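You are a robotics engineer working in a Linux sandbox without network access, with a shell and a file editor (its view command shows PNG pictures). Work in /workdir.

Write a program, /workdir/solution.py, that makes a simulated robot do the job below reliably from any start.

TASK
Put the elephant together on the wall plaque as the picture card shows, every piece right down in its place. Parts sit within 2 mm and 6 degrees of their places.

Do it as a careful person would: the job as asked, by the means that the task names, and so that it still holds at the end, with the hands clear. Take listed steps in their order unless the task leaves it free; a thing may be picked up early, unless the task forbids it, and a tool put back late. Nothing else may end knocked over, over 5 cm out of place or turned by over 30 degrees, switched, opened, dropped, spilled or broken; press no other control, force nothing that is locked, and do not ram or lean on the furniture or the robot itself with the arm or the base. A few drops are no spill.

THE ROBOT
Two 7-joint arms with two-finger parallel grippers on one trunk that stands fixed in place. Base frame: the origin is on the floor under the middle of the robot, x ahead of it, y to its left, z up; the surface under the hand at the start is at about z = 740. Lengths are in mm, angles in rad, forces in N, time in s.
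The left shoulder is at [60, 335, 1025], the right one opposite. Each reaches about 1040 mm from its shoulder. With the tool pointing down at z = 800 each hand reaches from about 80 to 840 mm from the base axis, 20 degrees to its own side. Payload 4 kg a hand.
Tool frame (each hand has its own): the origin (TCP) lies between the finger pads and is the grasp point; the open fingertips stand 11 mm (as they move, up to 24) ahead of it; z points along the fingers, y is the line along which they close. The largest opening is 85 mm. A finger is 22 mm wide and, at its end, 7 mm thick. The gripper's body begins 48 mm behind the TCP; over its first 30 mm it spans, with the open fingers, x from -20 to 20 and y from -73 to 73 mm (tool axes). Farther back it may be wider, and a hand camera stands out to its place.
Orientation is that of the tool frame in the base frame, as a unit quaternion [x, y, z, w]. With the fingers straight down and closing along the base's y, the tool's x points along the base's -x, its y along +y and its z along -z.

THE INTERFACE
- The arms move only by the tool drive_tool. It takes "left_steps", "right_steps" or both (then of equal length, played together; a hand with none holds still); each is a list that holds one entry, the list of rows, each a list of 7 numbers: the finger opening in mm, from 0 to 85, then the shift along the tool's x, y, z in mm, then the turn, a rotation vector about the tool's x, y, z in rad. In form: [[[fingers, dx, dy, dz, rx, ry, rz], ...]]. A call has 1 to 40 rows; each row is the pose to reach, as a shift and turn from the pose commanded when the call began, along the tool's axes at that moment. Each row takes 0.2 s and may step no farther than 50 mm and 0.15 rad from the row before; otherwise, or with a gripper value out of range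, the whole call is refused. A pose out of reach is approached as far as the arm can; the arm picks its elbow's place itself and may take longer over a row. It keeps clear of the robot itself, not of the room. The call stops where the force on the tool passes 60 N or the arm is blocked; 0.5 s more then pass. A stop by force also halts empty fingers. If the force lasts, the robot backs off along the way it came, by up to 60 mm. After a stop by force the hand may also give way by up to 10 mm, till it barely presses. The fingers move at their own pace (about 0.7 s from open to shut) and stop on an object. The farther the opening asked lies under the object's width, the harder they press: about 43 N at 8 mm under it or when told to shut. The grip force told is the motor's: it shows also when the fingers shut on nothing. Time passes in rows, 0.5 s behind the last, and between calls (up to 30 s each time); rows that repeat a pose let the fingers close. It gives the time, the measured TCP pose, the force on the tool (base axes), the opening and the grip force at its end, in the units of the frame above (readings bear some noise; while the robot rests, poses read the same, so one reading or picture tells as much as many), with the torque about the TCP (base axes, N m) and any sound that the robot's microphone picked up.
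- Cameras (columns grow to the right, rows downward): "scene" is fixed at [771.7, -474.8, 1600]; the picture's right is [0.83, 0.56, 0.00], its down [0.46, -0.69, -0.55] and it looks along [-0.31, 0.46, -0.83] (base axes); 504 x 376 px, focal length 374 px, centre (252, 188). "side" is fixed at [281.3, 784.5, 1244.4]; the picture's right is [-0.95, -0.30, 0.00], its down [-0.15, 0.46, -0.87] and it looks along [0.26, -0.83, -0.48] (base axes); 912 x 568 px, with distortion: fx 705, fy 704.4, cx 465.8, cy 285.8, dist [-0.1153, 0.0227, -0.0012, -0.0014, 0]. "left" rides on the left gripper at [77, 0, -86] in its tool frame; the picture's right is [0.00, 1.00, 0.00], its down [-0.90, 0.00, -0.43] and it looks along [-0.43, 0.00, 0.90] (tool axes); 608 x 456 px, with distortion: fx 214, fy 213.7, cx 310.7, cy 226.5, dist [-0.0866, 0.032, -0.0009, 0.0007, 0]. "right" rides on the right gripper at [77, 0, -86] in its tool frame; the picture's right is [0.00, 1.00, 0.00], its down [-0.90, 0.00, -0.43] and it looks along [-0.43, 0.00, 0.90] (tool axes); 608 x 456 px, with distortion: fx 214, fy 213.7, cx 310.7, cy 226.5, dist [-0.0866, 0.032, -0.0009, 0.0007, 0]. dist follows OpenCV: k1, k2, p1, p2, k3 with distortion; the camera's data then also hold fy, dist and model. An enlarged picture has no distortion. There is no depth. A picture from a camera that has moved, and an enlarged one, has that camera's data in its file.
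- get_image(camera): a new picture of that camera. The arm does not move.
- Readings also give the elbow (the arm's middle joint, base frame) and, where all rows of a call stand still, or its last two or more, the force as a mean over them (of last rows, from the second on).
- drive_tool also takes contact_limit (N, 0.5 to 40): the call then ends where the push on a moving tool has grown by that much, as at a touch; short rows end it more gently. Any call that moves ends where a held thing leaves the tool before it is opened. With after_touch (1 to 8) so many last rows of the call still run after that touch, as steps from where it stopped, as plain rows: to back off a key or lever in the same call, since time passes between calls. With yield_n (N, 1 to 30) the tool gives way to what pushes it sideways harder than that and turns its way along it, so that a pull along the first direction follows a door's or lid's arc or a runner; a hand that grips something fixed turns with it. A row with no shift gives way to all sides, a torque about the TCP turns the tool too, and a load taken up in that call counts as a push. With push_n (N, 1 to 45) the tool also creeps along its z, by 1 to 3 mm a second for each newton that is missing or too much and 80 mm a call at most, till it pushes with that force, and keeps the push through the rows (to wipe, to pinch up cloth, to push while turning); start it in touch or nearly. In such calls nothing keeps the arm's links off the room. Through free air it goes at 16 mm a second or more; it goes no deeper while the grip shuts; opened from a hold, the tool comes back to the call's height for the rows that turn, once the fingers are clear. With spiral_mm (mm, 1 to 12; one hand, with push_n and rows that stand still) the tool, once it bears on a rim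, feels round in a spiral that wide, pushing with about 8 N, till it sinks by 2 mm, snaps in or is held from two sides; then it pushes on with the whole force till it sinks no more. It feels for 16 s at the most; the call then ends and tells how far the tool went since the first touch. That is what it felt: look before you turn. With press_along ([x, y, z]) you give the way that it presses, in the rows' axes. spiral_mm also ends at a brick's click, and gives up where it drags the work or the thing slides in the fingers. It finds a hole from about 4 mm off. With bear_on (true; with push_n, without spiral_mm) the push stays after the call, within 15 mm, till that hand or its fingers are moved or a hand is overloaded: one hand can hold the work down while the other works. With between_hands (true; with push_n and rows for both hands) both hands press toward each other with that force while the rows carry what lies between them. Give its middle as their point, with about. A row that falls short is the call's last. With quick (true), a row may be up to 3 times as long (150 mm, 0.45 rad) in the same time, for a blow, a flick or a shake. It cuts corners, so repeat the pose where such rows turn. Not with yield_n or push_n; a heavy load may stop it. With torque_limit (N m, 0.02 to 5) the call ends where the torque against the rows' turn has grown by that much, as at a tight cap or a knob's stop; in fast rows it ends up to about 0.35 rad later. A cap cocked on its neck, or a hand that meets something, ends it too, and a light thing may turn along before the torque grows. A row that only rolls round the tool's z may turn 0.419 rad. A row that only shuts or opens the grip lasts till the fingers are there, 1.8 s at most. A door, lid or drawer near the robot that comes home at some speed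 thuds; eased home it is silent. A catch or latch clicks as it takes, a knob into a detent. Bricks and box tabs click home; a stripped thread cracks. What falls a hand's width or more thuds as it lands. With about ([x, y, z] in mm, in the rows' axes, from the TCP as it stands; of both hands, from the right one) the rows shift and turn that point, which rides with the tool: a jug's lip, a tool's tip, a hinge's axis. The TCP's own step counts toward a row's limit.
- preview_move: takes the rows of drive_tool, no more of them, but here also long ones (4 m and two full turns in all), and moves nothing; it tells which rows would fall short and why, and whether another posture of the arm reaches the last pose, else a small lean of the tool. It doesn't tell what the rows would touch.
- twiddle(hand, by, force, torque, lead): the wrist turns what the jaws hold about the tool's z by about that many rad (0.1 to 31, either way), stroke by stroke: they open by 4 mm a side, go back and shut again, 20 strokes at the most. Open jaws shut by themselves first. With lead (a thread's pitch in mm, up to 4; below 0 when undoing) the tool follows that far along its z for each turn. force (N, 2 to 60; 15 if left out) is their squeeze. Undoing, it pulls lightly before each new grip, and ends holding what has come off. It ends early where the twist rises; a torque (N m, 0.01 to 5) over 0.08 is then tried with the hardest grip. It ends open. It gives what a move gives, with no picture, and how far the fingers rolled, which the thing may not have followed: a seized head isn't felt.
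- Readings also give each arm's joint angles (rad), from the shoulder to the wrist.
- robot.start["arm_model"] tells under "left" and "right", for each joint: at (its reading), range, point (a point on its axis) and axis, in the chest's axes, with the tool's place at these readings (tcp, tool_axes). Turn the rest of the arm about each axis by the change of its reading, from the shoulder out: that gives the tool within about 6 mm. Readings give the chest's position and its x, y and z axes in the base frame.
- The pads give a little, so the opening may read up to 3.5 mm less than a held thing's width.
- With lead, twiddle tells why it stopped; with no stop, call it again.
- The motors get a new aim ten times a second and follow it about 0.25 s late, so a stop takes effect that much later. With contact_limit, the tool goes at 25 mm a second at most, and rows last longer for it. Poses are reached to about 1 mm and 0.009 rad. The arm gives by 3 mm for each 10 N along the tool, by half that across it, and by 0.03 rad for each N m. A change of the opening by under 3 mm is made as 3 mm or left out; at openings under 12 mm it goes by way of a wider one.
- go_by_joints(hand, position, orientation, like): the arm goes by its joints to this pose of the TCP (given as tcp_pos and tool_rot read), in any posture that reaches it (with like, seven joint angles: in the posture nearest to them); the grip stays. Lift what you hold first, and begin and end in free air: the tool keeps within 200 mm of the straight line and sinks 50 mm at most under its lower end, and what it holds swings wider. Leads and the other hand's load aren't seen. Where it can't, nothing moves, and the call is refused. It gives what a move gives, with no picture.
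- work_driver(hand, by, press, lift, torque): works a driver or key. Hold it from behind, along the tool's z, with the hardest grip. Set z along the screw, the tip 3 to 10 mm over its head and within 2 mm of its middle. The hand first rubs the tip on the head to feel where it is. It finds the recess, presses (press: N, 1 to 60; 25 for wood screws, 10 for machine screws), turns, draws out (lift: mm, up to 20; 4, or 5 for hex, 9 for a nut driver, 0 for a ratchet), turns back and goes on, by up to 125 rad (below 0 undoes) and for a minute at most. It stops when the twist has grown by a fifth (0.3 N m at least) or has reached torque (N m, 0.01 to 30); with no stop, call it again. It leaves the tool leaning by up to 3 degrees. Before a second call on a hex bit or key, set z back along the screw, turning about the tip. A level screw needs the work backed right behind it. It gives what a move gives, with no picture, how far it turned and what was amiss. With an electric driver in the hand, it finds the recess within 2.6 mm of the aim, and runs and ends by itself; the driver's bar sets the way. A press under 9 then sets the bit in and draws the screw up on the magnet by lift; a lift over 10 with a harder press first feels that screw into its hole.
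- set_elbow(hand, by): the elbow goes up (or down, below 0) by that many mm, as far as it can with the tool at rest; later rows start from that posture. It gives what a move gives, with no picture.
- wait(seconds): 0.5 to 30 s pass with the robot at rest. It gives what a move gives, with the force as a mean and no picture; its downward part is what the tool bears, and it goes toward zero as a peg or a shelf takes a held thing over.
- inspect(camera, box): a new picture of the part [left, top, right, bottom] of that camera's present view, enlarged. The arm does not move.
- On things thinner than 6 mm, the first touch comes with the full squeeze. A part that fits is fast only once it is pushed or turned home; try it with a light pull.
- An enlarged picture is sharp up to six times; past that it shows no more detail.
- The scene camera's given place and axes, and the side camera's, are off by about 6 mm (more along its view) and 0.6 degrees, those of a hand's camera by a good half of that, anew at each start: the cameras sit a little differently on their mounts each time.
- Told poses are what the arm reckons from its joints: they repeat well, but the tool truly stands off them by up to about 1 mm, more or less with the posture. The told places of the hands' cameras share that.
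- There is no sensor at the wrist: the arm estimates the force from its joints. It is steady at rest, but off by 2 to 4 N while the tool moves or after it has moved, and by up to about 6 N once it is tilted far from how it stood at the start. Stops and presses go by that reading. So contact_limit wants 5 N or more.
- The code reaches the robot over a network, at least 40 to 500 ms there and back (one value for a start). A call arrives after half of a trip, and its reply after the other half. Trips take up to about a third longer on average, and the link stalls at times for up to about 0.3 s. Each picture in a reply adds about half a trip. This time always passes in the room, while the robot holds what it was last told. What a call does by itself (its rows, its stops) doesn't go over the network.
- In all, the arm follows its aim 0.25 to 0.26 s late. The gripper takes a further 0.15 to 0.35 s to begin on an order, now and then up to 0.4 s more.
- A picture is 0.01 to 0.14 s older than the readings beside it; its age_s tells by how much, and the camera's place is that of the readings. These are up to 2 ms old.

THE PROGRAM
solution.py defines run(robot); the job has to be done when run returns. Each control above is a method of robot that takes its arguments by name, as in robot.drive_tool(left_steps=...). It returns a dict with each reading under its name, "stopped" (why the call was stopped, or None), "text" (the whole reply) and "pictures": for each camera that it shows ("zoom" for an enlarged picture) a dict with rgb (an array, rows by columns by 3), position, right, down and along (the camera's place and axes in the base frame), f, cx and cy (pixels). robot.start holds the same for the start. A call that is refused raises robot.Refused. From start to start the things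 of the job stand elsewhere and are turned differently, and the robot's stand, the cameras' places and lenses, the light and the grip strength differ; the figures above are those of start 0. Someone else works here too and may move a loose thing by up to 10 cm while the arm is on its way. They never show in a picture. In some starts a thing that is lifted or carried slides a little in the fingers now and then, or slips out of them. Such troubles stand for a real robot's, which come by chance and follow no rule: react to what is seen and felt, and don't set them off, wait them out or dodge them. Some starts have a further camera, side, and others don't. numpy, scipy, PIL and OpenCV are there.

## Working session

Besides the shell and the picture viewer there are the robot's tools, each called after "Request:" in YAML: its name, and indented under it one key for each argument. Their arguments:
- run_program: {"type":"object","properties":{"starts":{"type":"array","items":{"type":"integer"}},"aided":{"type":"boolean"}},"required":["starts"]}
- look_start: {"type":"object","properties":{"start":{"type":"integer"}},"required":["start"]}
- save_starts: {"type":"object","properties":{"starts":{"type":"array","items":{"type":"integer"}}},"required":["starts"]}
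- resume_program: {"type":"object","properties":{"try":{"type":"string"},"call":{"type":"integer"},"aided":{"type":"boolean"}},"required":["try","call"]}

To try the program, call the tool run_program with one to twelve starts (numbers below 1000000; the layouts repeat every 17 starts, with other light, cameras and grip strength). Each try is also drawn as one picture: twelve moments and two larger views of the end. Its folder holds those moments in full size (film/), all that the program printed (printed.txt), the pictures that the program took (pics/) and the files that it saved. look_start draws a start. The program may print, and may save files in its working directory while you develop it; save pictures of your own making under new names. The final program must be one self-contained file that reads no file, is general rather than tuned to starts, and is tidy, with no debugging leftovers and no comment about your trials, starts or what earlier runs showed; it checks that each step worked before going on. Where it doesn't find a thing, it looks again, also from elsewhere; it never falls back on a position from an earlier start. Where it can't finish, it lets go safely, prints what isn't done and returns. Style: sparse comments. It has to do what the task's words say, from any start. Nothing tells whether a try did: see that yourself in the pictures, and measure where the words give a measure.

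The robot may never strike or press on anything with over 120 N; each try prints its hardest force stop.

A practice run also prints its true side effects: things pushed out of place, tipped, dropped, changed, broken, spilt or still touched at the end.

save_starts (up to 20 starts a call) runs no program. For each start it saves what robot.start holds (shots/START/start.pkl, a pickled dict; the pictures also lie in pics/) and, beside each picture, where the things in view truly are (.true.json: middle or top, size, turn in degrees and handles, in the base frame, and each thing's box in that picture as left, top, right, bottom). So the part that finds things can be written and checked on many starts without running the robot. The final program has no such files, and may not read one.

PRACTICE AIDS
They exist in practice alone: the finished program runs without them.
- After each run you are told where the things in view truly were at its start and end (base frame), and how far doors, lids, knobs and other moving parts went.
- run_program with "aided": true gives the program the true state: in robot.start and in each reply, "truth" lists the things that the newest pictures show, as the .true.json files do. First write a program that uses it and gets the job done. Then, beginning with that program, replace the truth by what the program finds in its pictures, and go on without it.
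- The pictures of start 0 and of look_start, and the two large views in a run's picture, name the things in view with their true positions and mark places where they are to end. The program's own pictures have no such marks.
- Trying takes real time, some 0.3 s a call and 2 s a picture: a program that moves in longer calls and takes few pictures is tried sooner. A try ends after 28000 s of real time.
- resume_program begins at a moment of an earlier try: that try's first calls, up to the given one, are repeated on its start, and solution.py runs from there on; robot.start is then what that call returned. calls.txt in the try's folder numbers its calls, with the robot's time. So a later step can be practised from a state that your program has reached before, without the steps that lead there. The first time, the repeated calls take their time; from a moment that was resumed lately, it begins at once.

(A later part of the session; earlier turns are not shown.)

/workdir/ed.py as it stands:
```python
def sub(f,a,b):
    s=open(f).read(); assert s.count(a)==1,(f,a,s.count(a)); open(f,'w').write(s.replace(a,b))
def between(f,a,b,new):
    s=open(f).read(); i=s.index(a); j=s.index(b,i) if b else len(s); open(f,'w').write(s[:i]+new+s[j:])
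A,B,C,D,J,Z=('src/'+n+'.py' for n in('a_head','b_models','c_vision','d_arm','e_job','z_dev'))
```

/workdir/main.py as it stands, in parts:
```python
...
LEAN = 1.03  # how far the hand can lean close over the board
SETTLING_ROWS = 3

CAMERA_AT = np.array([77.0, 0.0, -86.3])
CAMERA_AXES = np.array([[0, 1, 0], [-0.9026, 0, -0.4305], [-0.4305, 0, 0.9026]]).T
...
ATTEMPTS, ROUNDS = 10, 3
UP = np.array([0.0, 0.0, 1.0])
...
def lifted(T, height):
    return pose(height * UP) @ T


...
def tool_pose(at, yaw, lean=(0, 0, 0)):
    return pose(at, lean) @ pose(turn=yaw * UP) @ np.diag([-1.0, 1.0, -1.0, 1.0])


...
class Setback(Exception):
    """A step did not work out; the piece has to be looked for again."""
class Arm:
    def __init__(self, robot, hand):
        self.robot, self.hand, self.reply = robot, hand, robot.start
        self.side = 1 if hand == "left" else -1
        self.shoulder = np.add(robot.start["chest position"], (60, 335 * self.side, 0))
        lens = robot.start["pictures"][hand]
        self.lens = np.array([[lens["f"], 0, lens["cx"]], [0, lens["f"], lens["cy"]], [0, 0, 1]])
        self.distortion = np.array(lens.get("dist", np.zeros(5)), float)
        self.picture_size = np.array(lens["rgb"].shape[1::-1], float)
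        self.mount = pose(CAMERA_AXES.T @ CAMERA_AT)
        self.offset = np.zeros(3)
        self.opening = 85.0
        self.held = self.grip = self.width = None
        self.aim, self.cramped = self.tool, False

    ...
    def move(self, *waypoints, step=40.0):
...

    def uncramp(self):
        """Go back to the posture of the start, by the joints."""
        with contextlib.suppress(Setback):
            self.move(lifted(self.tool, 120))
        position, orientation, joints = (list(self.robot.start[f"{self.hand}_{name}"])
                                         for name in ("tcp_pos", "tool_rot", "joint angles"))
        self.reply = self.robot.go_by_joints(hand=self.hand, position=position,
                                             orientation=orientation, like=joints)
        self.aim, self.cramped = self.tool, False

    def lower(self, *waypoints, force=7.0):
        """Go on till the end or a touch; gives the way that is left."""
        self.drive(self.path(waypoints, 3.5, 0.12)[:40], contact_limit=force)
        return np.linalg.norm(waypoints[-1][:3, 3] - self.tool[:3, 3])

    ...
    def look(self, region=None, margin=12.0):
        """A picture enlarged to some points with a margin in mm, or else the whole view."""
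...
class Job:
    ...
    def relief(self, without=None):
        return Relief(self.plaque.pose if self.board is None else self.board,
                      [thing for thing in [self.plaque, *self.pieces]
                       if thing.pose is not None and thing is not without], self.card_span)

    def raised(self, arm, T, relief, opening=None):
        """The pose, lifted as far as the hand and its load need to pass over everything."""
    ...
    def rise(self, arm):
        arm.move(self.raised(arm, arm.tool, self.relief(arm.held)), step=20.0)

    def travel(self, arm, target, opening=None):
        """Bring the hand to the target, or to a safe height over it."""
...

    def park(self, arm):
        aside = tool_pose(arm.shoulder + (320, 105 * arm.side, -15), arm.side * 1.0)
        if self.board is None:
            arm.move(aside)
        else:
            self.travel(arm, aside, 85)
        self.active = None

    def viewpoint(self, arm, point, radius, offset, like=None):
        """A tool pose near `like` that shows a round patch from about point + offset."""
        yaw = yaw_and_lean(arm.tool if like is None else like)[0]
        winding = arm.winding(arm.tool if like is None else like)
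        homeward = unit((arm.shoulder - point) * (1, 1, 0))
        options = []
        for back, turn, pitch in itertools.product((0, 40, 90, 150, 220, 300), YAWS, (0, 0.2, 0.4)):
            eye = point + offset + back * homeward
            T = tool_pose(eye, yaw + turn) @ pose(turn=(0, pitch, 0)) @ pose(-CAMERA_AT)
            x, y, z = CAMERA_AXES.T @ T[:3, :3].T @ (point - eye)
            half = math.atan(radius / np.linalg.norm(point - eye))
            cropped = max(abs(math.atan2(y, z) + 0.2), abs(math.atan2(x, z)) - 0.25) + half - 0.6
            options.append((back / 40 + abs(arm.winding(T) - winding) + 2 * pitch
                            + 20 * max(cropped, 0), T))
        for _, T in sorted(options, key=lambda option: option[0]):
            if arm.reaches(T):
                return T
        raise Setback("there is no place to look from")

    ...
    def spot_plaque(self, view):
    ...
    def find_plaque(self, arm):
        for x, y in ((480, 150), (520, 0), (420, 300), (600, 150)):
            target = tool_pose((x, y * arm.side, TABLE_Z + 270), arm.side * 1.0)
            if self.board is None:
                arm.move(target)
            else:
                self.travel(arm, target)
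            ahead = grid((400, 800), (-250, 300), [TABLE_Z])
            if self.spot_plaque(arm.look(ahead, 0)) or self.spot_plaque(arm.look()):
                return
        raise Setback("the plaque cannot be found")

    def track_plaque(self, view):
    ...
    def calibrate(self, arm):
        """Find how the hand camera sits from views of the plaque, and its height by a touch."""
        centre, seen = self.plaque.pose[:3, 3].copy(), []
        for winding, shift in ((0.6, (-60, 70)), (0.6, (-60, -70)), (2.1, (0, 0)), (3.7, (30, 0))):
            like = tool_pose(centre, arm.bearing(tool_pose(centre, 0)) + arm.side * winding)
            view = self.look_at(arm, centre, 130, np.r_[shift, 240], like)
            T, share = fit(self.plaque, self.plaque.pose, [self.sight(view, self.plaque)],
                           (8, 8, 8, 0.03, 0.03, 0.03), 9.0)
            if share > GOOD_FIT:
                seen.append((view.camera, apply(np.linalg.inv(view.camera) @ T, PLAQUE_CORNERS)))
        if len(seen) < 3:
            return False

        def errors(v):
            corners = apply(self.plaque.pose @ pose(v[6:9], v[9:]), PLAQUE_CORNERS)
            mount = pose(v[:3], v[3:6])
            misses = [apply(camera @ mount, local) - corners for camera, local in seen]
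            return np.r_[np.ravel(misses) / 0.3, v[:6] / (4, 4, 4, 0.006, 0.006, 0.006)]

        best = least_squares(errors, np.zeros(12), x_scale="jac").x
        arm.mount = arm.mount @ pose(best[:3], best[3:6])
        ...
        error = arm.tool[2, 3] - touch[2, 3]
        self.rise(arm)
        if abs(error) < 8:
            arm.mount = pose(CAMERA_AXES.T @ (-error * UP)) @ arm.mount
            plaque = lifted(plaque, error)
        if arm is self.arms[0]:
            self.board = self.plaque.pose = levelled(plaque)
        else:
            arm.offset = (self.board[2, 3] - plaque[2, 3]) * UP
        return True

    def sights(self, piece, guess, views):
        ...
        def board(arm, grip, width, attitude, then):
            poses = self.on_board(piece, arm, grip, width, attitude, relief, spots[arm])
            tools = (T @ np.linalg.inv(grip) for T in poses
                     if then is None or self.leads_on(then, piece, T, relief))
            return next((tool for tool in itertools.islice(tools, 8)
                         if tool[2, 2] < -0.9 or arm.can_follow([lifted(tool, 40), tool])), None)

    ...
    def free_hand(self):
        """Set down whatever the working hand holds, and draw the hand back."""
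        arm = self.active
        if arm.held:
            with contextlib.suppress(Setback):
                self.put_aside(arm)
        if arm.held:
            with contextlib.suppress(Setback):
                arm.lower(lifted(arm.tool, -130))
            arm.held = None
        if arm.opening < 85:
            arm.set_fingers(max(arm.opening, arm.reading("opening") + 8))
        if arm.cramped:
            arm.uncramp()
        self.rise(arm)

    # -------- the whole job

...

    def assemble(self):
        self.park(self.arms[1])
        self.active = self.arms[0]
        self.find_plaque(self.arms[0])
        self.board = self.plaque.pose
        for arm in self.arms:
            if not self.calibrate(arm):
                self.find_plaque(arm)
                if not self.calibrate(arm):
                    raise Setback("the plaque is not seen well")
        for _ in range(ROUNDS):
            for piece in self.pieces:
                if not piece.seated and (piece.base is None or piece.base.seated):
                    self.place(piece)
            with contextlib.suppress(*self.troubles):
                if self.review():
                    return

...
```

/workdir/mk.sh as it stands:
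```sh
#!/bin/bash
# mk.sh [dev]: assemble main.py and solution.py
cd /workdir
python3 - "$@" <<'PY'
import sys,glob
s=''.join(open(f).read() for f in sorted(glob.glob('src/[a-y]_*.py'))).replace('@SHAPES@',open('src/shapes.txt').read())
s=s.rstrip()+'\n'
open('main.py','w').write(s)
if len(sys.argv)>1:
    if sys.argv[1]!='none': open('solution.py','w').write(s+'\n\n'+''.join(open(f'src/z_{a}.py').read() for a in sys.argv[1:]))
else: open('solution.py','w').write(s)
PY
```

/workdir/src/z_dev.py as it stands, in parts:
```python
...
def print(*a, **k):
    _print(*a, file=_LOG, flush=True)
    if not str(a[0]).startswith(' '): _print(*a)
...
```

Request:
run_program:
  starts: [41,72,21,0]
  aided: true

```text
start 41: the program ran to its end; ended at 10 s after 2 calls; force stops 0; side effects: none; picture: runs/032_start41/film.png
truly, at the start (base frame, mm): body piece middle [502.0, 355.0, 762.0], turned -11.0 degrees; head piece middle [506.0, -96.0, 762.0], turned 133.0 degrees; trunk piece middle [511.0, -207.0, 756.0], turned -57.0 degrees; front leg piece middle [610.0, 386.0, 756.0], turned -10.0 degrees; hind leg piece middle [647.0, -77.0, 756.0], turned -91.0 degrees; tail piece middle [626.0, 273.0, 756.0], turned -125.0 degrees; ear piece middle [727.0, 350.0, 753.0], turned 175.0 degrees; saddle cloth piece middle [634.0, -185.0, 753.0], turned -55.0 degrees; mirror boss middle [703.0, -201.0, 757.0], turned -65.0 degrees; wall plaque middle [590.0, 90.0, 754.0], turned -90.0 degrees; cream project board middle [640.0, 90.0, 744.0], turned -90.0 degrees
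truly, at the end (base frame, mm): body piece middle [502.0, 355.0, 762.0], turned -11.0 degrees; head piece middle [506.0, -96.0, 762.0], turned 133.0 degrees; trunk piece middle [511.0, -207.0, 756.0], turned -57.0 degrees; front leg piece middle [610.0, 386.0, 756.0], turned -10.0 degrees; hind leg piece middle [647.0, -77.0, 756.0], turned -91.0 degrees; tail piece middle [626.0, 273.0, 756.0], turned -125.0 degrees; ear piece middle [727.0, 350.0, 753.0], turned 175.0 degrees; saddle cloth piece middle [634.0, -185.0, 753.0], turned -55.0 degrees; mirror boss middle [703.0, -201.0, 757.0], turned -65.0 degrees
ranges dict_keys(['at', 'range', 'point', 'axis', 'slides', 'tcp', 'tool_axes'])
right start [-0.063, 0.536, -0.709, 1.309, 0.344, 1.417, 2.515] [518.4, -162.2, 1032.9]
 -> 2.2 [-0.588, 0.129, -0.283, 1.852, 0.037, 1.166, 2.429] [379.5, -439.8, 1009.6] [100.0, -364.1, 1442.0] None ['t: 2.2']
left start [2.377, -0.663, 1.609, 1.405, 0.667, 1.677, 2.468] [492.4, 298.5, 1088.3]
 -> 10.4 [-0.532, 0.124, -0.223, 1.852, 0.03, 1.166, 2.442] [380.0, 439.9, 1009.8] [101.2, 361.0, 1442.2] None ['t: 10.4']

start 72: the program ran to its end; ended at 10 s after 2 calls; force stops 0; side effects: none; picture: runs/032_start72/film.png
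truly, at the start (base frame, mm): body piece middle [518.0, 392.0, 762.0], turned -127.0 degrees; head piece middle [463.0, -119.0, 759.0], turned 84.0 degrees; trunk piece middle [516.0, -194.0, 756.0], turned 114.0 degrees; front leg piece middle [610.0, 436.0, 756.0], turned -10.0 degrees; hind leg piece middle [615.0, -46.0, 756.0], turned 50.0 degrees; tail piece middle [625.0, 323.0, 756.0], turned -125.0 degrees; ear piece middle [762.0, 364.0, 753.0], turned -127.0 degrees; saddle cloth piece middle [653.0, -206.0, 752.0], turned 105.0 degrees; mirror boss middle [776.0, -137.0, 757.0], turned -73.0 degrees; wall plaque middle [590.0, 140.0, 754.0], turned -90.0 degrees; cream project board middle [640.0, 140.0, 744.0], turned -90.0 degrees
truly, at the end (base frame, mm): body piece middle [518.0, 392.0, 762.0], turned -127.0 degrees; head piece middle [463.0, -119.0, 759.0], turned 84.0 degrees; trunk piece middle [516.0, -194.0, 756.0], turned 114.0 degrees; front leg piece middle [610.0, 436.0, 756.0], turned -10.0 degrees; hind leg piece middle [615.0, -46.0, 756.0], turned 50.0 degrees; tail piece middle [625.0, 323.0, 756.0], turned -125.0 degrees; ear piece middle [762.0, 364.0, 753.0], turned -127.0 degrees; saddle cloth piece middle [653.0, -206.0, 752.0], turned 105.0 degrees; mirror boss middle [776.0, -137.0, 757.0], turned -73.0 degrees; wall plaque middle [590.0, 140.0, 754.0], turned -90.0 degrees
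ranges dict_keys(['at', 'range', 'point', 'axis', 'slides', 'tcp', 'tool_axes'])
right start [-0.026, 0.346, -0.71, 1.403, 0.223, 1.473, 2.466] [438.3, -139.1, 1083.8]
 -> 2.2 [-0.588, 0.127, -0.279, 1.85, 0.033, 1.166, 2.44] [379.8, -440.5, 1009.9] [100.1, -362.9, 1442.0] None ['t: 2.2']
left start [2.356, -0.838, 1.421, 1.66, 0.827, 1.623, 2.189] [464.0, 282.8, 1022.0]
 -> 10.4 [-0.531, 0.126, -0.22, 1.852, 0.031, 1.166, 2.44] [379.5, 440.4, 1009.5] [101.2, 361.0, 1441.8] None ['t: 10.4']

start 21: the program ran to its end; ended at 18 s after 2 calls; force stops 0; side effects: none; picture: runs/032_start21/film.png
truly, at the start (base frame, mm): body piece middle [518.0, 392.0, 762.0], turned -127.0 degrees; head piece middle [463.0, -119.0, 759.0], turned 84.0 degrees; trunk piece middle [516.0, -194.0, 756.0], turned 114.0 degrees; front leg piece middle [610.0, 436.0, 756.0], turned -10.0 degrees; hind leg piece middle [615.0, -46.0, 756.0], turned 50.0 degrees; tail piece middle [625.0, 323.0, 756.0], turned -125.0 degrees; ear piece middle [762.0, 364.0, 753.0], turned -127.0 degrees; saddle cloth piece middle [653.0, -206.0, 752.0], turned 105.0 degrees; mirror boss middle [776.0, -137.0, 757.0], turned -73.0 degrees; wall plaque middle [590.0, 140.0, 754.0], turned -90.0 degrees; cream project board middle [640.0, 140.0, 744.0], turned -90.0 degrees
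truly, at the end (base frame, mm): body piece middle [518.0, 392.0, 762.0], turned -127.0 degrees; head piece middle [463.0, -119.0, 759.0], turned 84.0 degrees; trunk piece middle [516.0, -194.0, 756.0], turned 114.0 degrees; front leg piece middle [610.0, 436.0, 756.0], turned -10.0 degrees; hind leg piece middle [615.0, -46.0, 756.0], turned 50.0 degrees; tail piece middle [625.0, 323.0, 756.0], turned -125.0 degrees; ear piece middle [762.0, 364.0, 753.0], turned -127.0 degrees; saddle cloth piece middle [653.0, -206.0, 752.0], turned 105.0 degrees; mirror boss middle [776.0, -137.0, 757.0], turned -73.0 degrees; wall plaque middle [590.0, 140.0, 754.0], turned -90.0 degrees
ranges dict_keys(['at', 'range', 'point', 'axis', 'slides', 'tcp', 'tool_axes'])
right start [0.042, 0.377, -0.667, 1.428, 0.232, 1.415, 2.433] [443.1, -122.7, 1061.2]
 -> 2.3 [-0.574, 0.126, -0.264, 1.852, 0.033, 1.164, 2.442] [380.0, -440.8, 1009.9] [100.1, -363.1, 1442.0] None ['t: 2.3']
left start [0.438, 0.466, 0.724, 1.522, -0.316, 1.274, -2.815] [523.6, 345.0, 995.7]
 -> 18.2 [-0.497, 0.124, -0.182, 1.855, 0.024, 1.164, 2.452] [379.7, 440.2, 1009.1] [101.9, 359.0, 1442.1] None ['t: 18.2']

start 0: the program ran to its end; ended at 5 s after 2 calls; force stops 0; side effects: none; picture: runs/032_start0/film.png
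truly, at the start (base frame, mm): body piece middle [468.0, 219.0, 761.0], turned 168.0 degrees; head piece middle [530.0, -150.0, 762.0], turned -140.0 degrees; trunk piece middle [480.0, -291.0, 756.0], turned 91.0 degrees; front leg piece middle [610.0, 336.0, 756.0], turned -10.0 degrees; hind leg piece middle [615.0, -146.0, 756.0], turned 50.0 degrees; tail piece middle [626.0, 223.0, 756.0], turned -125.0 degrees; ear piece middle [728.0, 249.0, 753.0], turned -44.0 degrees; saddle cloth piece middle [638.0, -299.0, 753.0], turned 149.0 degrees; mirror boss middle [762.0, -242.0, 757.0], turned 43.0 degrees; wall plaque middle [590.0, 40.0, 754.0], turned -90.0 degrees; cream project board middle [640.0, 40.0, 744.0], turned -90.0 degrees
truly, at the end (base frame, mm): body piece middle [468.0, 219.0, 761.0], turned 168.0 degrees; head piece middle [530.0, -150.0, 762.0], turned -140.0 degrees; trunk piece middle [480.0, -291.0, 756.0], turned 91.0 degrees; front leg piece middle [610.0, 336.0, 756.0], turned -10.0 degrees; hind leg piece middle [615.0, -146.0, 756.0], turned 50.0 degrees; tail piece middle [626.0, 223.0, 756.0], turned -125.0 degrees; ear piece middle [728.0, 249.0, 753.0], turned -44.0 degrees; saddle cloth piece middle [638.0, -299.0, 753.0], turned 149.0 degrees; mirror boss middle [762.0, -242.0, 757.0], turned 43.0 degrees
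ranges dict_keys(['at', 'range', 'point', 'axis', 'slides', 'tcp', 'tool_axes'])
right start [-0.522, 0.593, -1.187, 1.555, 0.557, 1.372, 2.426] [484.5, -245.4, 1008.7]
 -> 3.1 [-0.586, 0.129, -0.278, 1.848, 0.033, 1.168, 2.438] [379.6, -440.3, 1010.0] [100.0, -364.0, 1442.0] None ['t: 3.1']
left start [-0.044, 0.337, -0.368, 1.395, 0.119, 1.433, 2.817] [489.0, 236.8, 1070.6]
 -> 5.2 [-0.548, 0.129, -0.237, 1.847, 0.031, 1.173, 2.44] [379.3, 440.6, 1010.0] [101.9, 362.1, 1442.1] None ['t: 5.2']
```

```bash
cd /workdir && cat > e1.py <<'EOF'
from ed import *
sub(A,"SETTLING_ROWS = 3\n","SETTLING_ROWS = 3\nEASY_POSTURE = [-0.3, 0.4, -0.3, 1.6, 0.2, 1.2, 2.3]  # elbow up, no joint near its end\n")
sub(D,"""        lens = robot.start["pictures"][hand]
""","""        self.aside = tool_pose(self.shoulder + (320, 105 * self.side, -15), self.side * 1.0)
        lens = robot.start["pictures"][hand]
""")
between(D,"    def uncramp(self):","    def lower(",'''    def uncramp(self):
        """Go aside by the joints, into a posture that leaves each of them room."""
        position, orientation = self.aside[:3, 3], Rotation.from_matrix(self.aside[:3, :3])
        try:
            self.reply = self.robot.go_by_joints(hand=self.hand, position=position.tolist(),
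                                                 orientation=orientation.as_quat().tolist(),
                                                 like=EASY_POSTURE)
            self.aim, self.cramped = self.tool, False
        except self.robot.Refused:
            with contextlib.suppress(Setback):
                self.move(self.aside)

''')
between(J,"    def park(self, arm):","    def viewpoint(",'''    def park(self, arm):
        self.travel(arm, arm.aside, 85)
        self.active = None

''')
sub(J,"""        arm.move(self.raised(arm, arm.tool, self.relief(arm.held)), step=20.0)
""","""        if self.board is not None:
            arm.move(self.raised(arm, arm.tool, self.relief(arm.held)), step=20.0)
""")
sub(J,"""            if self.spot_plaque(arm.look(ahead, 0)) or self.spot_plaque(arm.look()):
                return
""","""            if self.spot_plaque(arm.look(ahead, 0)) or self.spot_plaque(arm.look()):
                self.board = self.plaque.pose if self.board is None else self.board
                return
""")
sub(J,"""        if len(seen) < 3:
            return False
""","""        if len(seen) < 3:
            raise Setback("the plaque is not seen well")
""")
sub(J,"""            arm.offset = (self.board[2, 3] - plaque[2, 3]) * UP
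        return True
""","""            arm.offset = (self.board[2, 3] - plaque[2, 3]) * UP
""")
sub(J,"""        if arm.cramped:
            arm.uncramp()
""","""        if arm.cramped:
            with contextlib.suppress(Setback):
                arm.move(lifted(arm.tool, 120))
            arm.uncramp()
""")
between(J,"    def assemble(self):","        for _ in range(ROUNDS):\n            for piece in self.pieces:",'''    def prepare(self, arm):
        """Calibrate the arm, looking for the plaque anew where that does not work out."""
        for attempt in range(ROUNDS):
            try:
                if attempt:
                    self.free_hand()
                if attempt or self.board is None:
                    self.find_plaque(arm)
                self.calibrate(arm)
                return
            except self.troubles as setback:
                print(f"{arm.hand} arm: {setback}")
        raise Setback(f"the {arm.hand} arm is not calibrated")

    def assemble(self):
        for arm in self.arms:
            arm.uncramp()
        self.active = self.arms[0]
        for arm in self.arms:
            self.prepare(arm)
''')
EOF
python3 e1.py && ./mk.sh dev && grep -n "self.active" src/e_job.py && awk 'length>100' main.py | wc -l
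```

```text
38:        self.board = self.active = None
64:        if self.active not in (None, arm):
65:            self.park(self.active)
66:        self.active = arm
77:        self.active = None
105:                   - (100 if arm is self.active else 0))
298:            self.find_plaque(self.active)
660:        arm = self.active
701:        arm, centre = self.active, self.plaque.pose[:3, 3]
731:        self.active = self.arms[0]
743:        if self.active and self.board is not None:
745:            self.park(self.active)
0
```

Request:
run_program:
  starts: [41,72,21,52,53,54,55,56,57,58,59,60]
  aided: true

```text
start 41: the program ran to its end; ended at 417 s after 266 calls; force stops 0; side effects: none; picture: runs/033_start41/film.png
truly, at the start (base frame, mm): body piece middle [502.0, 355.0, 762.0], turned -11.0 degrees; head piece middle [506.0, -96.0, 762.0], turned 133.0 degrees; trunk piece middle [511.0, -207.0, 756.0], turned -57.0 degrees; front leg piece middle [610.0, 386.0, 756.0], turned -10.0 degrees; hind leg piece middle [647.0, -77.0, 756.0], turned -91.0 degrees; tail piece middle [626.0, 273.0, 756.0], turned -125.0 degrees; ear piece middle [727.0, 350.0, 753.0], turned 175.0 degrees; saddle cloth piece middle [634.0, -185.0, 753.0], turned -55.0 degrees; mirror boss middle [703.0, -201.0, 757.0], turned -65.0 degrees; wall plaque middle [590.0, 90.0, 754.0], turned -90.0 degrees; cream project board middle [640.0, 90.0, 744.0], turned -90.0 degrees
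truly, at the end (base frame, mm): body piece middle [606.0, 70.0, 768.0], turned -90.0 degrees; head piece middle [619.0, 139.0, 768.0], turned -90.0 degrees; trunk piece middle [619.0, 180.0, 762.0], turned -90.0 degrees; front leg piece middle [551.0, 101.0, 762.0], turned -90.0 degrees; hind leg piece middle [552.0, 30.0, 762.0], turned -90.0 degrees; tail piece middle [592.0, 4.0, 762.0], turned -90.0 degrees; ear piece middle [615.0, 123.0, 776.0], turned -90.0 degrees; saddle cloth piece middle [610.0, 66.0, 776.0], turned -90.0 degrees; mirror boss middle [604.0, 66.0, 780.0], turned -64.0 degrees
The elephant is together.
calls 266 pics 96 cpu 22.232557518

start 72: the program ran to its end; ended at 458 s after 276 calls; force stops 0; side effects: none; picture: runs/033_start72/film.png
truly, at the start (base frame, mm): body piece middle [518.0, 392.0, 762.0], turned -127.0 degrees; head piece middle [463.0, -119.0, 759.0], turned 84.0 degrees; trunk piece middle [516.0, -194.0, 756.0], turned 114.0 degrees; front leg piece middle [610.0, 436.0, 756.0], turned -10.0 degrees; hind leg piece middle [615.0, -46.0, 756.0], turned 50.0 degrees; tail piece middle [625.0, 323.0, 756.0], turned -125.0 degrees; ear piece middle [762.0, 364.0, 753.0], turned -127.0 degrees; saddle cloth piece middle [653.0, -206.0, 752.0], turned 105.0 degrees; mirror boss middle [776.0, -137.0, 757.0], turned -73.0 degrees; wall plaque middle [590.0, 140.0, 754.0], turned -90.0 degrees; cream project board middle [640.0, 140.0, 744.0], turned -90.0 degrees
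truly, at the end (base frame, mm): body piece middle [607.0, 120.0, 768.0], turned -90.0 degrees; head piece middle [620.0, 190.0, 768.0], turned -90.0 degrees; trunk piece middle [620.0, 230.0, 762.0], turned -90.0 degrees; front leg piece middle [552.0, 152.0, 762.0], turned -90.0 degrees; hind leg piece middle [553.0, 80.0, 762.0], turned -90.0 degrees; tail piece middle [593.0, 54.0, 762.0], turned -90.0 degrees; ear piece middle [616.0, 173.0, 776.0], turned -90.0 degrees; saddle cloth piece middle [610.0, 116.0, 776.0], turned -90.0 degrees; mirror boss middle [604.0, 116.0, 780.0], turned -74.0 degrees; wall plaque middle [590.0, 140.0, 754.0], turned -90.0 degrees
The elephant is together.
calls 276 pics 97 cpu 21.982281256

start 21: the program ran to its end; ended at 574 s after 338 calls; force stops 0; side effects: none; picture: runs/033_start21/film.png
truly, at the start (base frame, mm): body piece middle [518.0, 392.0, 762.0], turned -127.0 degrees; head piece middle [463.0, -119.0, 759.0], turned 84.0 degrees; trunk piece middle [516.0, -194.0, 756.0], turned 114.0 degrees; front leg piece middle [610.0, 436.0, 756.0], turned -10.0 degrees; hind leg piece middle [615.0, -46.0, 756.0], turned 50.0 degrees; tail piece middle [625.0, 323.0, 756.0], turned -125.0 degrees; ear piece middle [762.0, 364.0, 753.0], turned -127.0 degrees; saddle cloth piece middle [653.0, -206.0, 752.0], turned 105.0 degrees; mirror boss middle [776.0, -137.0, 757.0], turned -73.0 degrees; wall plaque middle [590.0, 140.0, 754.0], turned -90.0 degrees; cream project board middle [640.0, 140.0, 744.0], turned -90.0 degrees
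truly, at the end (base frame, mm): body piece middle [606.0, 119.0, 768.0], turned -90.0 degrees; head piece middle [620.0, 190.0, 768.0], turned -90.0 degrees; trunk piece middle [619.0, 230.0, 762.0], turned -90.0 degrees; front leg piece middle [552.0, 151.0, 762.0], turned -90.0 degrees; hind leg piece middle [552.0, 79.0, 762.0], turned -90.0 degrees; tail piece middle [593.0, 54.0, 762.0], turned -90.0 degrees; ear piece middle [616.0, 173.0, 776.0], turned -90.0 degrees; saddle cloth piece middle [609.0, 115.0, 776.0], turned -90.0 degrees; mirror boss middle [604.0, 115.0, 780.0], turned -73.0 degrees; wall plaque middle [590.0, 140.0, 754.0], turned -90.0 degrees
hind leg: it slipped out of the fingers; looking again
The elephant is together.
calls 338 pics 114 cpu 44.423927718

start 52: the program ran to its end; ended at 546 s after 320 calls; force stops 0; side effects: none; picture: runs/033_start52/film.png
truly, at the start (base frame, mm): body piece middle [489.0, 318.0, 762.0], turned 108.0 degrees; head piece middle [523.0, -143.0, 762.0], turned 11.0 degrees; trunk piece middle [499.0, -291.0, 756.0], turned -80.0 degrees; front leg piece middle [610.0, 336.0, 756.0], turned -10.0 degrees; hind leg piece middle [657.0, -164.0, 756.0], turned -148.0 degrees; tail piece middle [667.0, 259.0, 756.0], turned -2.0 degrees; ear piece middle [744.0, 300.0, 753.0], turned -171.0 degrees; saddle cloth piece middle [621.0, -284.0, 753.0], turned -34.0 degrees; mirror boss middle [728.0, -195.0, 757.0], turned -54.0 degrees; wall plaque middle [590.0, 40.0, 754.0], turned -90.0 degrees; cream project board middle [640.0, 40.0, 744.0], turned -90.0 degrees
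truly, at the end (base frame, mm): body piece middle [607.0, 18.0, 768.0], turned -90.0 degrees; head piece middle [620.0, 89.0, 768.0], turned -90.0 degrees; trunk piece middle [620.0, 130.0, 762.0], turned -90.0 degrees; front leg piece middle [552.0, 51.0, 762.0], turned -90.0 degrees; hind leg piece middle [553.0, -21.0, 762.0], turned -90.0 degrees; tail piece middle [594.0, -47.0, 762.0], turned -90.0 degrees; ear piece middle [615.0, 73.0, 776.0], turned -90.0 degrees; saddle cloth piece middle [610.0, 14.0, 776.0], turned -90.0 degrees; mirror boss middle [605.0, 15.0, 780.0], turned -54.0 degrees
body: it slipped out of the fingers; looking again
The elephant is together.
calls 320 pics 110 cpu 28.158667842

start 53: the program ran to its end; ended at 726 s after 352 calls; force stops 0; side effects: none; picture: runs/033_start53/film.png
truly, at the start (base frame, mm): body piece middle [485.0, 335.0, 762.0], turned 125.0 degrees; head piece middle [519.0, -81.0, 762.0], turned -96.0 degrees; trunk piece middle [479.0, -258.0, 755.0], turned 109.0 degrees; front leg piece middle [610.0, 386.0, 756.0], turned -10.0 degrees; hind leg piece middle [596.0, -76.0, 756.0], turned -178.0 degrees; tail piece middle [617.0, 303.0, 756.0], turned -89.0 degrees; ear piece middle [723.0, 329.0, 753.0], turned 139.0 degrees; saddle cloth piece middle [677.0, -203.0, 753.0], turned -132.0 degrees; mirror boss middle [558.0, -233.0, 757.0], turned -93.0 degrees; wall plaque middle [590.0, 90.0, 754.0], turned -90.0 degrees; cream project board middle [640.0, 90.0, 744.0], turned -90.0 degrees
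truly, at the end (base frame, mm): body piece middle [609.0, 71.0, 768.0], turned -90.0 degrees; head piece middle [622.0, 141.0, 768.0], turned -90.0 degrees; trunk piece middle [623.0, 181.0, 762.0], turned -90.0 degrees; front leg piece middle [554.0, 103.0, 762.0], turned -90.0 degrees; hind leg piece middle [555.0, 31.0, 762.0], turned -90.0 degrees; tail piece middle [595.0, 5.0, 762.0], turned -90.0 degrees; ear piece middle [618.0, 125.0, 776.0], turned -90.0 degrees; saddle cloth piece middle [612.0, 67.0, 776.0], turned -90.0 degrees; mirror boss middle [607.0, 67.0, 780.0], turned -100.0 degrees
mirror boss: it is not right down in its place; looking again
The elephant is together.
calls 352 pics 120 cpu 31.278246067

start 54: the program ran to its end; ended at 493 s after 278 calls; force stops 0; side effects: none; picture: runs/033_start54/film.png
truly, at the start (base frame, mm): body piece middle [505.0, 282.0, 762.0], turned -151.0 degrees; head piece middle [520.0, -171.0, 762.0], turned -163.0 degrees; trunk piece middle [488.0, -262.0, 756.0], turned 20.0 degrees; front leg piece middle [610.0, 336.0, 756.0], turned -10.0 degrees; hind leg piece middle [615.0, -146.0, 756.0], turned 50.0 degrees; tail piece middle [626.0, 223.0, 756.0], turned -125.0 degrees; ear piece middle [726.0, 308.0, 753.0], turned -163.0 degrees; saddle cloth piece middle [634.0, -235.0, 753.0], turned -55.0 degrees; mirror boss middle [753.0, -191.0, 757.0], turned -81.0 degrees; wall plaque middle [590.0, 40.0, 754.0], turned -90.0 degrees; cream project board middle [640.0, 40.0, 744.0], turned -90.0 degrees
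truly, at the end (base frame, mm): body piece middle [607.0, 19.0, 768.0], turned -90.0 degrees; head piece middle [619.0, 90.0, 768.0], turned -90.0 degrees; trunk piece middle [619.0, 130.0, 762.0], turned -90.0 degrees; front leg piece middle [552.0, 52.0, 762.0], turned -90.0 degrees; hind leg piece middle [552.0, -21.0, 762.0], turned -90.0 degrees; tail piece middle [593.0, -47.0, 762.0], turned -90.0 degrees; ear piece middle [616.0, 74.0, 776.0], turned -90.0 degrees; saddle cloth piece middle [610.0, 16.0, 776.0], turned -90.0 degrees; mirror boss middle [604.0, 16.0, 780.0], turned -81.0 degrees
The elephant is together.
calls 278 pics 100 cpu 26.445493359

start 55: the program ran to its end; ended at 419 s after 270 calls; force stops 0; side effects: none; picture: runs/033_start55/film.png
truly, at the start (base frame, mm): body piece middle [518.0, 392.0, 762.0], turned -127.0 degrees; head piece middle [463.0, -119.0, 759.0], turned 84.0 degrees; trunk piece middle [516.0, -194.0, 756.0], turned 114.0 degrees; front leg piece middle [610.0, 436.0, 756.0], turned -10.0 degrees; hind leg piece middle [615.0, -46.0, 756.0], turned 50.0 degrees; tail piece middle [625.0, 323.0, 756.0], turned -125.0 degrees; ear piece middle [762.0, 364.0, 753.0], turned -127.0 degrees; saddle cloth piece middle [653.0, -206.0, 752.0], turned 105.0 degrees; mirror boss middle [776.0, -137.0, 757.0], turned -73.0 degrees; wall plaque middle [590.0, 140.0, 754.0], turned -90.0 degrees; cream project board middle [640.0, 140.0, 744.0], turned -90.0 degrees
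truly, at the end (base frame, mm): body piece middle [606.0, 119.0, 768.0], turned -90.0 degrees; head piece middle [619.0, 190.0, 768.0], turned -90.0 degrees; trunk piece middle [619.0, 230.0, 762.0], turned -90.0 degrees; front leg piece middle [552.0, 152.0, 762.0], turned -90.0 degrees; hind leg piece middle [552.0, 80.0, 762.0], turned -90.0 degrees; tail piece middle [592.0, 53.0, 762.0], turned -90.0 degrees; ear piece middle [615.0, 174.0, 776.0], turned -90.0 degrees; saddle cloth piece middle [610.0, 115.0, 776.0], turned -90.0 degrees; mirror boss middle [604.0, 115.0, 780.0], turned -73.0 degrees; wall plaque middle [590.0, 140.0, 754.0], turned -90.0 degrees
The elephant is together.
calls 270 pics 96 cpu 22.668201533

start 56: the program ran to its end; ended at 490 s after 275 calls; force stops 0; side effects: none; picture: runs/033_start56/film.png
truly, at the start (base frame, mm): body piece middle [518.0, 316.0, 762.0], turned 130.0 degrees; head piece middle [500.0, -135.0, 762.0], turned -69.0 degrees; trunk piece middle [496.0, -277.0, 756.0], turned 98.0 degrees; front leg piece middle [610.0, 336.0, 756.0], turned -10.0 degrees; hind leg piece middle [615.0, -146.0, 756.0], turned 50.0 degrees; tail piece middle [654.0, 216.0, 756.0], turned 92.0 degrees; ear piece middle [741.0, 291.0, 753.0], turned -80.0 degrees; saddle cloth piece middle [668.0, -235.0, 753.0], turned -59.0 degrees; mirror boss middle [764.0, -209.0, 757.0], turned 157.0 degrees; wall plaque middle [590.0, 40.0, 754.0], turned -90.0 degrees; cream project board middle [640.0, 40.0, 744.0], turned -90.0 degrees
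truly, at the end (base frame, mm): body piece middle [607.0, 19.0, 768.0], turned -90.0 degrees; head piece middle [619.0, 90.0, 768.0], turned -90.0 degrees; trunk piece middle [620.0, 131.0, 762.0], turned -90.0 degrees; front leg piece middle [552.0, 51.0, 762.0], turned -90.0 degrees; hind leg piece middle [552.0, -21.0, 762.0], turned -90.0 degrees; tail piece middle [593.0, -46.0, 762.0], turned -90.0 degrees; ear piece middle [615.0, 74.0, 776.0], turned -90.0 degrees; saddle cloth piece middle [610.0, 15.0, 776.0], turned -90.0 degrees; mirror boss middle [604.0, 15.0, 780.0], turned 157.0 degrees
The elephant is together.
calls 275 pics 96 cpu 21.307476512

start 57: the program ran to its end; ended at 417 s after 277 calls; force stops 0; side effects: none; picture: runs/033_start57/film.png
truly, at the start (base frame, mm): body piece middle [568.0, 185.0, 762.0], turned -30.0 degrees; head piece middle [516.0, -196.0, 760.0], turned -67.0 degrees; trunk piece middle [582.0, -324.0, 756.0], turned 123.0 degrees; front leg piece middle [660.0, 286.0, 756.0], turned -10.0 degrees; hind leg piece middle [650.0, -178.0, 756.0], turned -97.0 degrees; tail piece middle [750.0, 161.0, 756.0], turned -146.0 degrees; ear piece middle [771.0, 246.0, 753.0], turned -148.0 degrees; saddle cloth piece middle [684.0, -285.0, 753.0], turned -55.0 degrees; mirror boss middle [808.0, -281.0, 757.0], turned 107.0 degrees; wall plaque middle [640.0, -10.0, 754.0], turned -90.0 degrees; cream project board middle [690.0, -10.0, 744.0], turned -90.0 degrees
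truly, at the end (base frame, mm): body piece middle [657.0, -31.0, 768.0], turned -90.0 degrees; head piece middle [670.0, 39.0, 768.0], turned -90.0 degrees; trunk piece middle [671.0, 80.0, 762.0], turned -90.0 degrees; front leg piece middle [602.0, 2.0, 762.0], turned -90.0 degrees; hind leg piece middle [603.0, -71.0, 762.0], turned -90.0 degrees; tail piece middle [643.0, -97.0, 762.0], turned -90.0 degrees; ear piece middle [667.0, 23.0, 776.0], turned -90.0 degrees; saddle cloth piece middle [660.0, -35.0, 776.0], turned -90.0 degrees; mirror boss middle [654.0, -35.0, 780.0], turned 107.0 degrees
The elephant is together.
calls 277 pics 98 cpu 22.792841621

start 58: the program ran to its end; ended at 616 s after 350 calls; force stops 0; side effects: none; picture: runs/033_start58/film.png
truly, at the start (base frame, mm): body piece middle [502.0, 355.0, 762.0], turned -11.0 degrees; head piece middle [506.0, -96.0, 762.0], turned 133.0 degrees; trunk piece middle [511.0, -207.0, 756.0], turned -57.0 degrees; front leg piece middle [610.0, 386.0, 756.0], turned -10.0 degrees; hind leg piece middle [647.0, -77.0, 756.0], turned -91.0 degrees; tail piece middle [626.0, 273.0, 756.0], turned -125.0 degrees; ear piece middle [727.0, 350.0, 753.0], turned 175.0 degrees; saddle cloth piece middle [634.0, -186.0, 753.0], turned -55.0 degrees; mirror boss middle [703.0, -201.0, 757.0], turned -65.0 degrees; wall plaque middle [590.0, 90.0, 754.0], turned -90.0 degrees; cream project board middle [640.0, 90.0, 744.0], turned -90.0 degrees
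truly, at the end (base frame, mm): body piece middle [608.0, 70.0, 768.0], turned -90.0 degrees; head piece middle [621.0, 140.0, 768.0], turned -90.0 degrees; trunk piece middle [621.0, 180.0, 762.0], turned -90.0 degrees; front leg piece middle [553.0, 102.0, 762.0], turned -90.0 degrees; hind leg piece middle [554.0, 30.0, 762.0], turned -90.0 degrees; tail piece middle [595.0, 4.0, 762.0], turned -90.0 degrees; ear piece middle [617.0, 123.0, 776.0], turned -91.0 degrees; saddle cloth piece middle [611.0, 66.0, 776.0], turned -89.0 degrees; mirror boss middle [606.0, 66.0, 780.0], turned -64.0 degrees
hind leg: it slipped out of the fingers; looking again
ear: it slipped out of the fingers; looking again
ear: it slipped out of the fingers; looking again
The elephant is together.
calls 350 pics 122 cpu 31.84421285

start 59: the program ran to its end; ended at 80 s after 53 calls; force stops 0; side effects: none; picture: runs/033_start59/film.png
truly, at the start (base frame, mm): body piece middle [501.0, 242.0, 762.0], turned -27.0 degrees; head piece middle [530.0, -150.0, 762.0], turned -140.0 degrees; trunk piece middle [551.0, -301.0, 756.0], turned -153.0 degrees; front leg piece middle [610.0, 336.0, 756.0], turned -10.0 degrees; hind leg piece middle [640.0, -156.0, 756.0], turned 100.0 degrees; tail piece middle [640.0, 243.0, 756.0], turned -57.0 degrees; ear piece middle [739.0, 256.0, 753.0], turned -73.0 degrees; saddle cloth piece middle [715.0, -249.0, 753.0], turned -75.0 degrees; mirror boss middle [451.0, -146.0, 750.0], turned 85.0 degrees; wall plaque middle [590.0, 40.0, 754.0], turned -90.0 degrees; cream project board middle [640.0, 40.0, 744.0], turned -90.0 degrees
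truly, at the end (base frame, mm): body piece middle [501.0, 242.0, 762.0], turned -27.0 degrees; head piece middle [530.0, -150.0, 762.0], turned -140.0 degrees; trunk piece middle [551.0, -301.0, 756.0], turned -153.0 degrees; front leg piece middle [610.0, 336.0, 756.0], turned -10.0 degrees; hind leg piece middle [640.0, -156.0, 756.0], turned 100.0 degrees; tail piece middle [640.0, 243.0, 756.0], turned -57.0 degrees; ear piece middle [739.0, 256.0, 753.0], turned -73.0 degrees; saddle cloth piece middle [715.0, -249.0, 753.0], turned -75.0 degrees; mirror boss middle [451.0, -146.0, 750.0], turned 85.0 degrees
right arm: the plaque is not seen well
right arm: the plaque cannot be found
right arm: the plaque cannot be found
Stopped early: the right arm is not calibrated
Not in place: tail, trunk, head, body, front leg, hind leg, ear, saddle cloth, mirror boss
calls 53 pics 25 cpu 2.327218459

start 60: the program ran to its end; ended at 460 s after 279 calls; force stops 0; side effects: none; picture: runs/033_start60/film.png
truly, at the start (base frame, mm): body piece middle [522.0, 291.0, 762.0], turned 103.0 degrees; head piece middle [510.0, -169.0, 762.0], turned -176.0 degrees; trunk piece middle [517.0, -264.0, 756.0], turned 112.0 degrees; front leg piece middle [597.0, 375.0, 756.0], turned 26.0 degrees; hind leg piece middle [615.0, -146.0, 756.0], turned 50.0 degrees; tail piece middle [626.0, 223.0, 756.0], turned -125.0 degrees; ear piece middle [739.0, 307.0, 753.0], turned -6.0 degrees; saddle cloth piece middle [659.0, -291.0, 753.0], turned -135.0 degrees; mirror boss middle [653.0, -211.0, 757.0], turned 111.0 degrees; wall plaque middle [590.0, 40.0, 754.0], turned -90.0 degrees; cream project board middle [640.0, 40.0, 744.0], turned -90.0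 degrees
truly, at the end (base frame, mm): body piece middle [607.0, 20.0, 768.0], turned -90.0 degrees; head piece middle [620.0, 90.0, 768.0], turned -90.0 degrees; trunk piece middle [620.0, 130.0, 762.0], turned -90.0 degrees; front leg piece middle [552.0, 52.0, 762.0], turned -90.0 degrees; hind leg piece middle [552.0, -20.0, 762.0], turned -90.0 degrees; tail piece middle [593.0, -46.0, 762.0], turned -90.0 degrees; ear piece middle [616.0, 74.0, 776.0], turned -90.0 degrees; saddle cloth piece middle [610.0, 16.0, 776.0], turned -90.0 degrees; mirror boss middle [605.0, 16.0, 780.0], turned 110.0 degrees
The elephant is together.
calls 279 pics 97 cpu 24.313521462
```

```bash
cd /workdir && ls runs/033_start59 | head -30; grep -E "fit|pic|calib|arm" runs/033_start59/log.txt | cut -c1-170 | head -60
```

```text
calls.txt
film
film.png
fit001.jpg
fit002.jpg
fit003.jpg
fit004.jpg
fit005.jpg
fit006.jpg
fit007.jpg
fit008.jpg
fit009.jpg
fit010.jpg
fit011.jpg
log.txt
pics
printed.txt
solution.py
view001.pkl
view002.pkl
view003.pkl
view004.pkl
view005.pkl
view006.pkl
view007.pkl
view008.pkl
view009.pkl
view010.pkl
view011.pkl
view012.pkl
   pic1 left f 301 eye [ 438.   85. 1096.] call 4
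   fit1 spot_plaque plaque pics [1] share 0.36 -> [591.5  39.  751.7] yaw 90.2 tilt 1.8 d [-3.05  0.24 -8.26] [-1.77  0.   -0.03]
   fit2 spot_plaque plaque pics [1] share 0.92 -> [588.3  41.5 767.6] yaw -89.9 tilt 0.1 d [ 0.47 -3.47  7.55] [ 0.07  0.1  -0.03]
   pic2 left f 360 eye [ 529.  111. 1007.] call 6
   fit3 calibrate plaque pics [2] share 0.99 -> [589.1  42.3 768. ] yaw -89.9 tilt 0.2 d [-0.76  0.83  0.42] [ 0.2  -0.03 -0.01]
   pic3 left f 411 eye [ 529.  -29. 1008.] call 8
   fit4 calibrate plaque pics [3] share 0.99 -> [589.4  42.9 767.6] yaw -89.8 tilt 0.2 d [-1.39  1.11  0.09] [ 0.19 -0.03  0.01]
   pic4 left f 381 eye [ 589.   42. 1008.] call 10
   fit5 calibrate plaque pics [4] share 0.99 -> [587.4  40.7 767.7] yaw -89.9 tilt 0.3 d [ 0.85 -0.81  0.17] [ 0.05  0.34 -0.01]
   pic5 left f 359 eye [ 618.   41. 1008.] call 12
   fit6 calibrate plaque pics [5] share 0.99 -> [590.6  38.  767.7] yaw -89.9 tilt 0.3 d [3.54 2.36 0.12] [-0.22  0.18 -0.03]
  c14 t24.5 left move<calibrate n4  at [549.9  90.8 796.7] miss [-0.2  0.4 -0.5] [ 0.   0.  -0.1] w3.7 j567 [-0.1  0.9 -0.4] o16/15.7 F[-0.1, 0.1, 0.6]
  c15 t26.3 left lower<calibrate n6 [6.0] at [550.3  90.6 784. ] miss [0.2 0.2 7.8] [ 0.   0.  -0.1] w3.7 j567 [-0.1  0.8 -0.4] o16/15.7 F[-1.2, 0.5, 1.7] stopped in row 
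 calibrate left mount [ 75.75  -2.94 -78.18] [0.2  0.08 0.16] offset [0. 0. 0.] plaque [590.1  40.4 759.5] yaw -90.0 tilt 0.0 cpu 0.5
   pic6 right f 420 eye [529. 112. 999.] call 19
   fit7 calibrate plaque pics [6] share 0.54 -> [587.3  43.8 760.8] yaw -89.8 tilt 0.5 d [-3.41 -2.76  1.29] [-0.33  0.4   0.16]
   pic7 right f 403 eye [530. -29. 999.] call 21
   fit8 calibrate plaque pics [7] share 0.56 -> [586.1  43.  761.5] yaw -89.8 tilt 0.5 d [-2.58 -4.02  2.05] [-0.3   0.35  0.17]
   pic8 right f 383 eye [ 589.   39. 1000.] call 23
   fit9 calibrate plaque pics [8] share 0.51 -> [592.7  43.1 761.5] yaw -89.8 tilt 1.2 d [-2.73  2.6   2.07] [1.06 0.47 0.18]
   pic9 right f 358 eye [620.  41. 999.] call 25
   fit10 calibrate plaque pics [9] share 0.17 -> [594.8  38.6 763.2] yaw -89.9 tilt 8.3 d [1.74 4.75 3.72] [-8.3   0.47  0.14]
right arm: the plaque is not seen well
   pic10 right f 315 eye [ 439.  -85. 1097.] call 28
   pic11 right f 201 eye [ 439.  -85. 1097.] call 29
   pic12 right f 282 eye [ 479.   65. 1096.] call 31
   pic13 right f 201 eye [ 479.   65. 1096.] call 32
   pic14 right f 357 eye [ 379. -235. 1096.] call 34
   pic15 right f 201 eye [ 379. -235. 1096.] call 35
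   pic16 right f 286 eye [ 558.  -85. 1097.] call 37
   pic17 right f 201 eye [ 558.  -85. 1097.] call 38
right arm: the plaque cannot be found
   pic18 right f 314 eye [ 439.  -85. 1096.] call 41
   pic19 right f 201 eye [ 439.  -85. 1096.] call 42
   pic20 right f 283 eye [ 479.   64. 1096.] call 44
   pic21 right f 201 eye [ 479.   64. 1096.] call 45
   pic22 right f 358 eye [ 379. -235. 1097.] call 47
   pic23 right f 201 eye [ 379. -235. 1097.] call 48
   fit11 spot_plaque plaque pics [23] share 0.04 -> [ 152.4 -346.8  753.6] yaw -54.4 tilt 0.4 d [ 1.15 -6.17 -6.42] [-0.35  0.06  2.94]
   pic24 right f 286 eye [ 559.  -85. 1096.] call 50
   pic25 right f 201 eye [ 559.  -85. 1096.] call 51
right arm: the plaque cannot be found
Stopped early: the right arm is not calibrated
calls 53 pics 25 cpu 2.327218459
```

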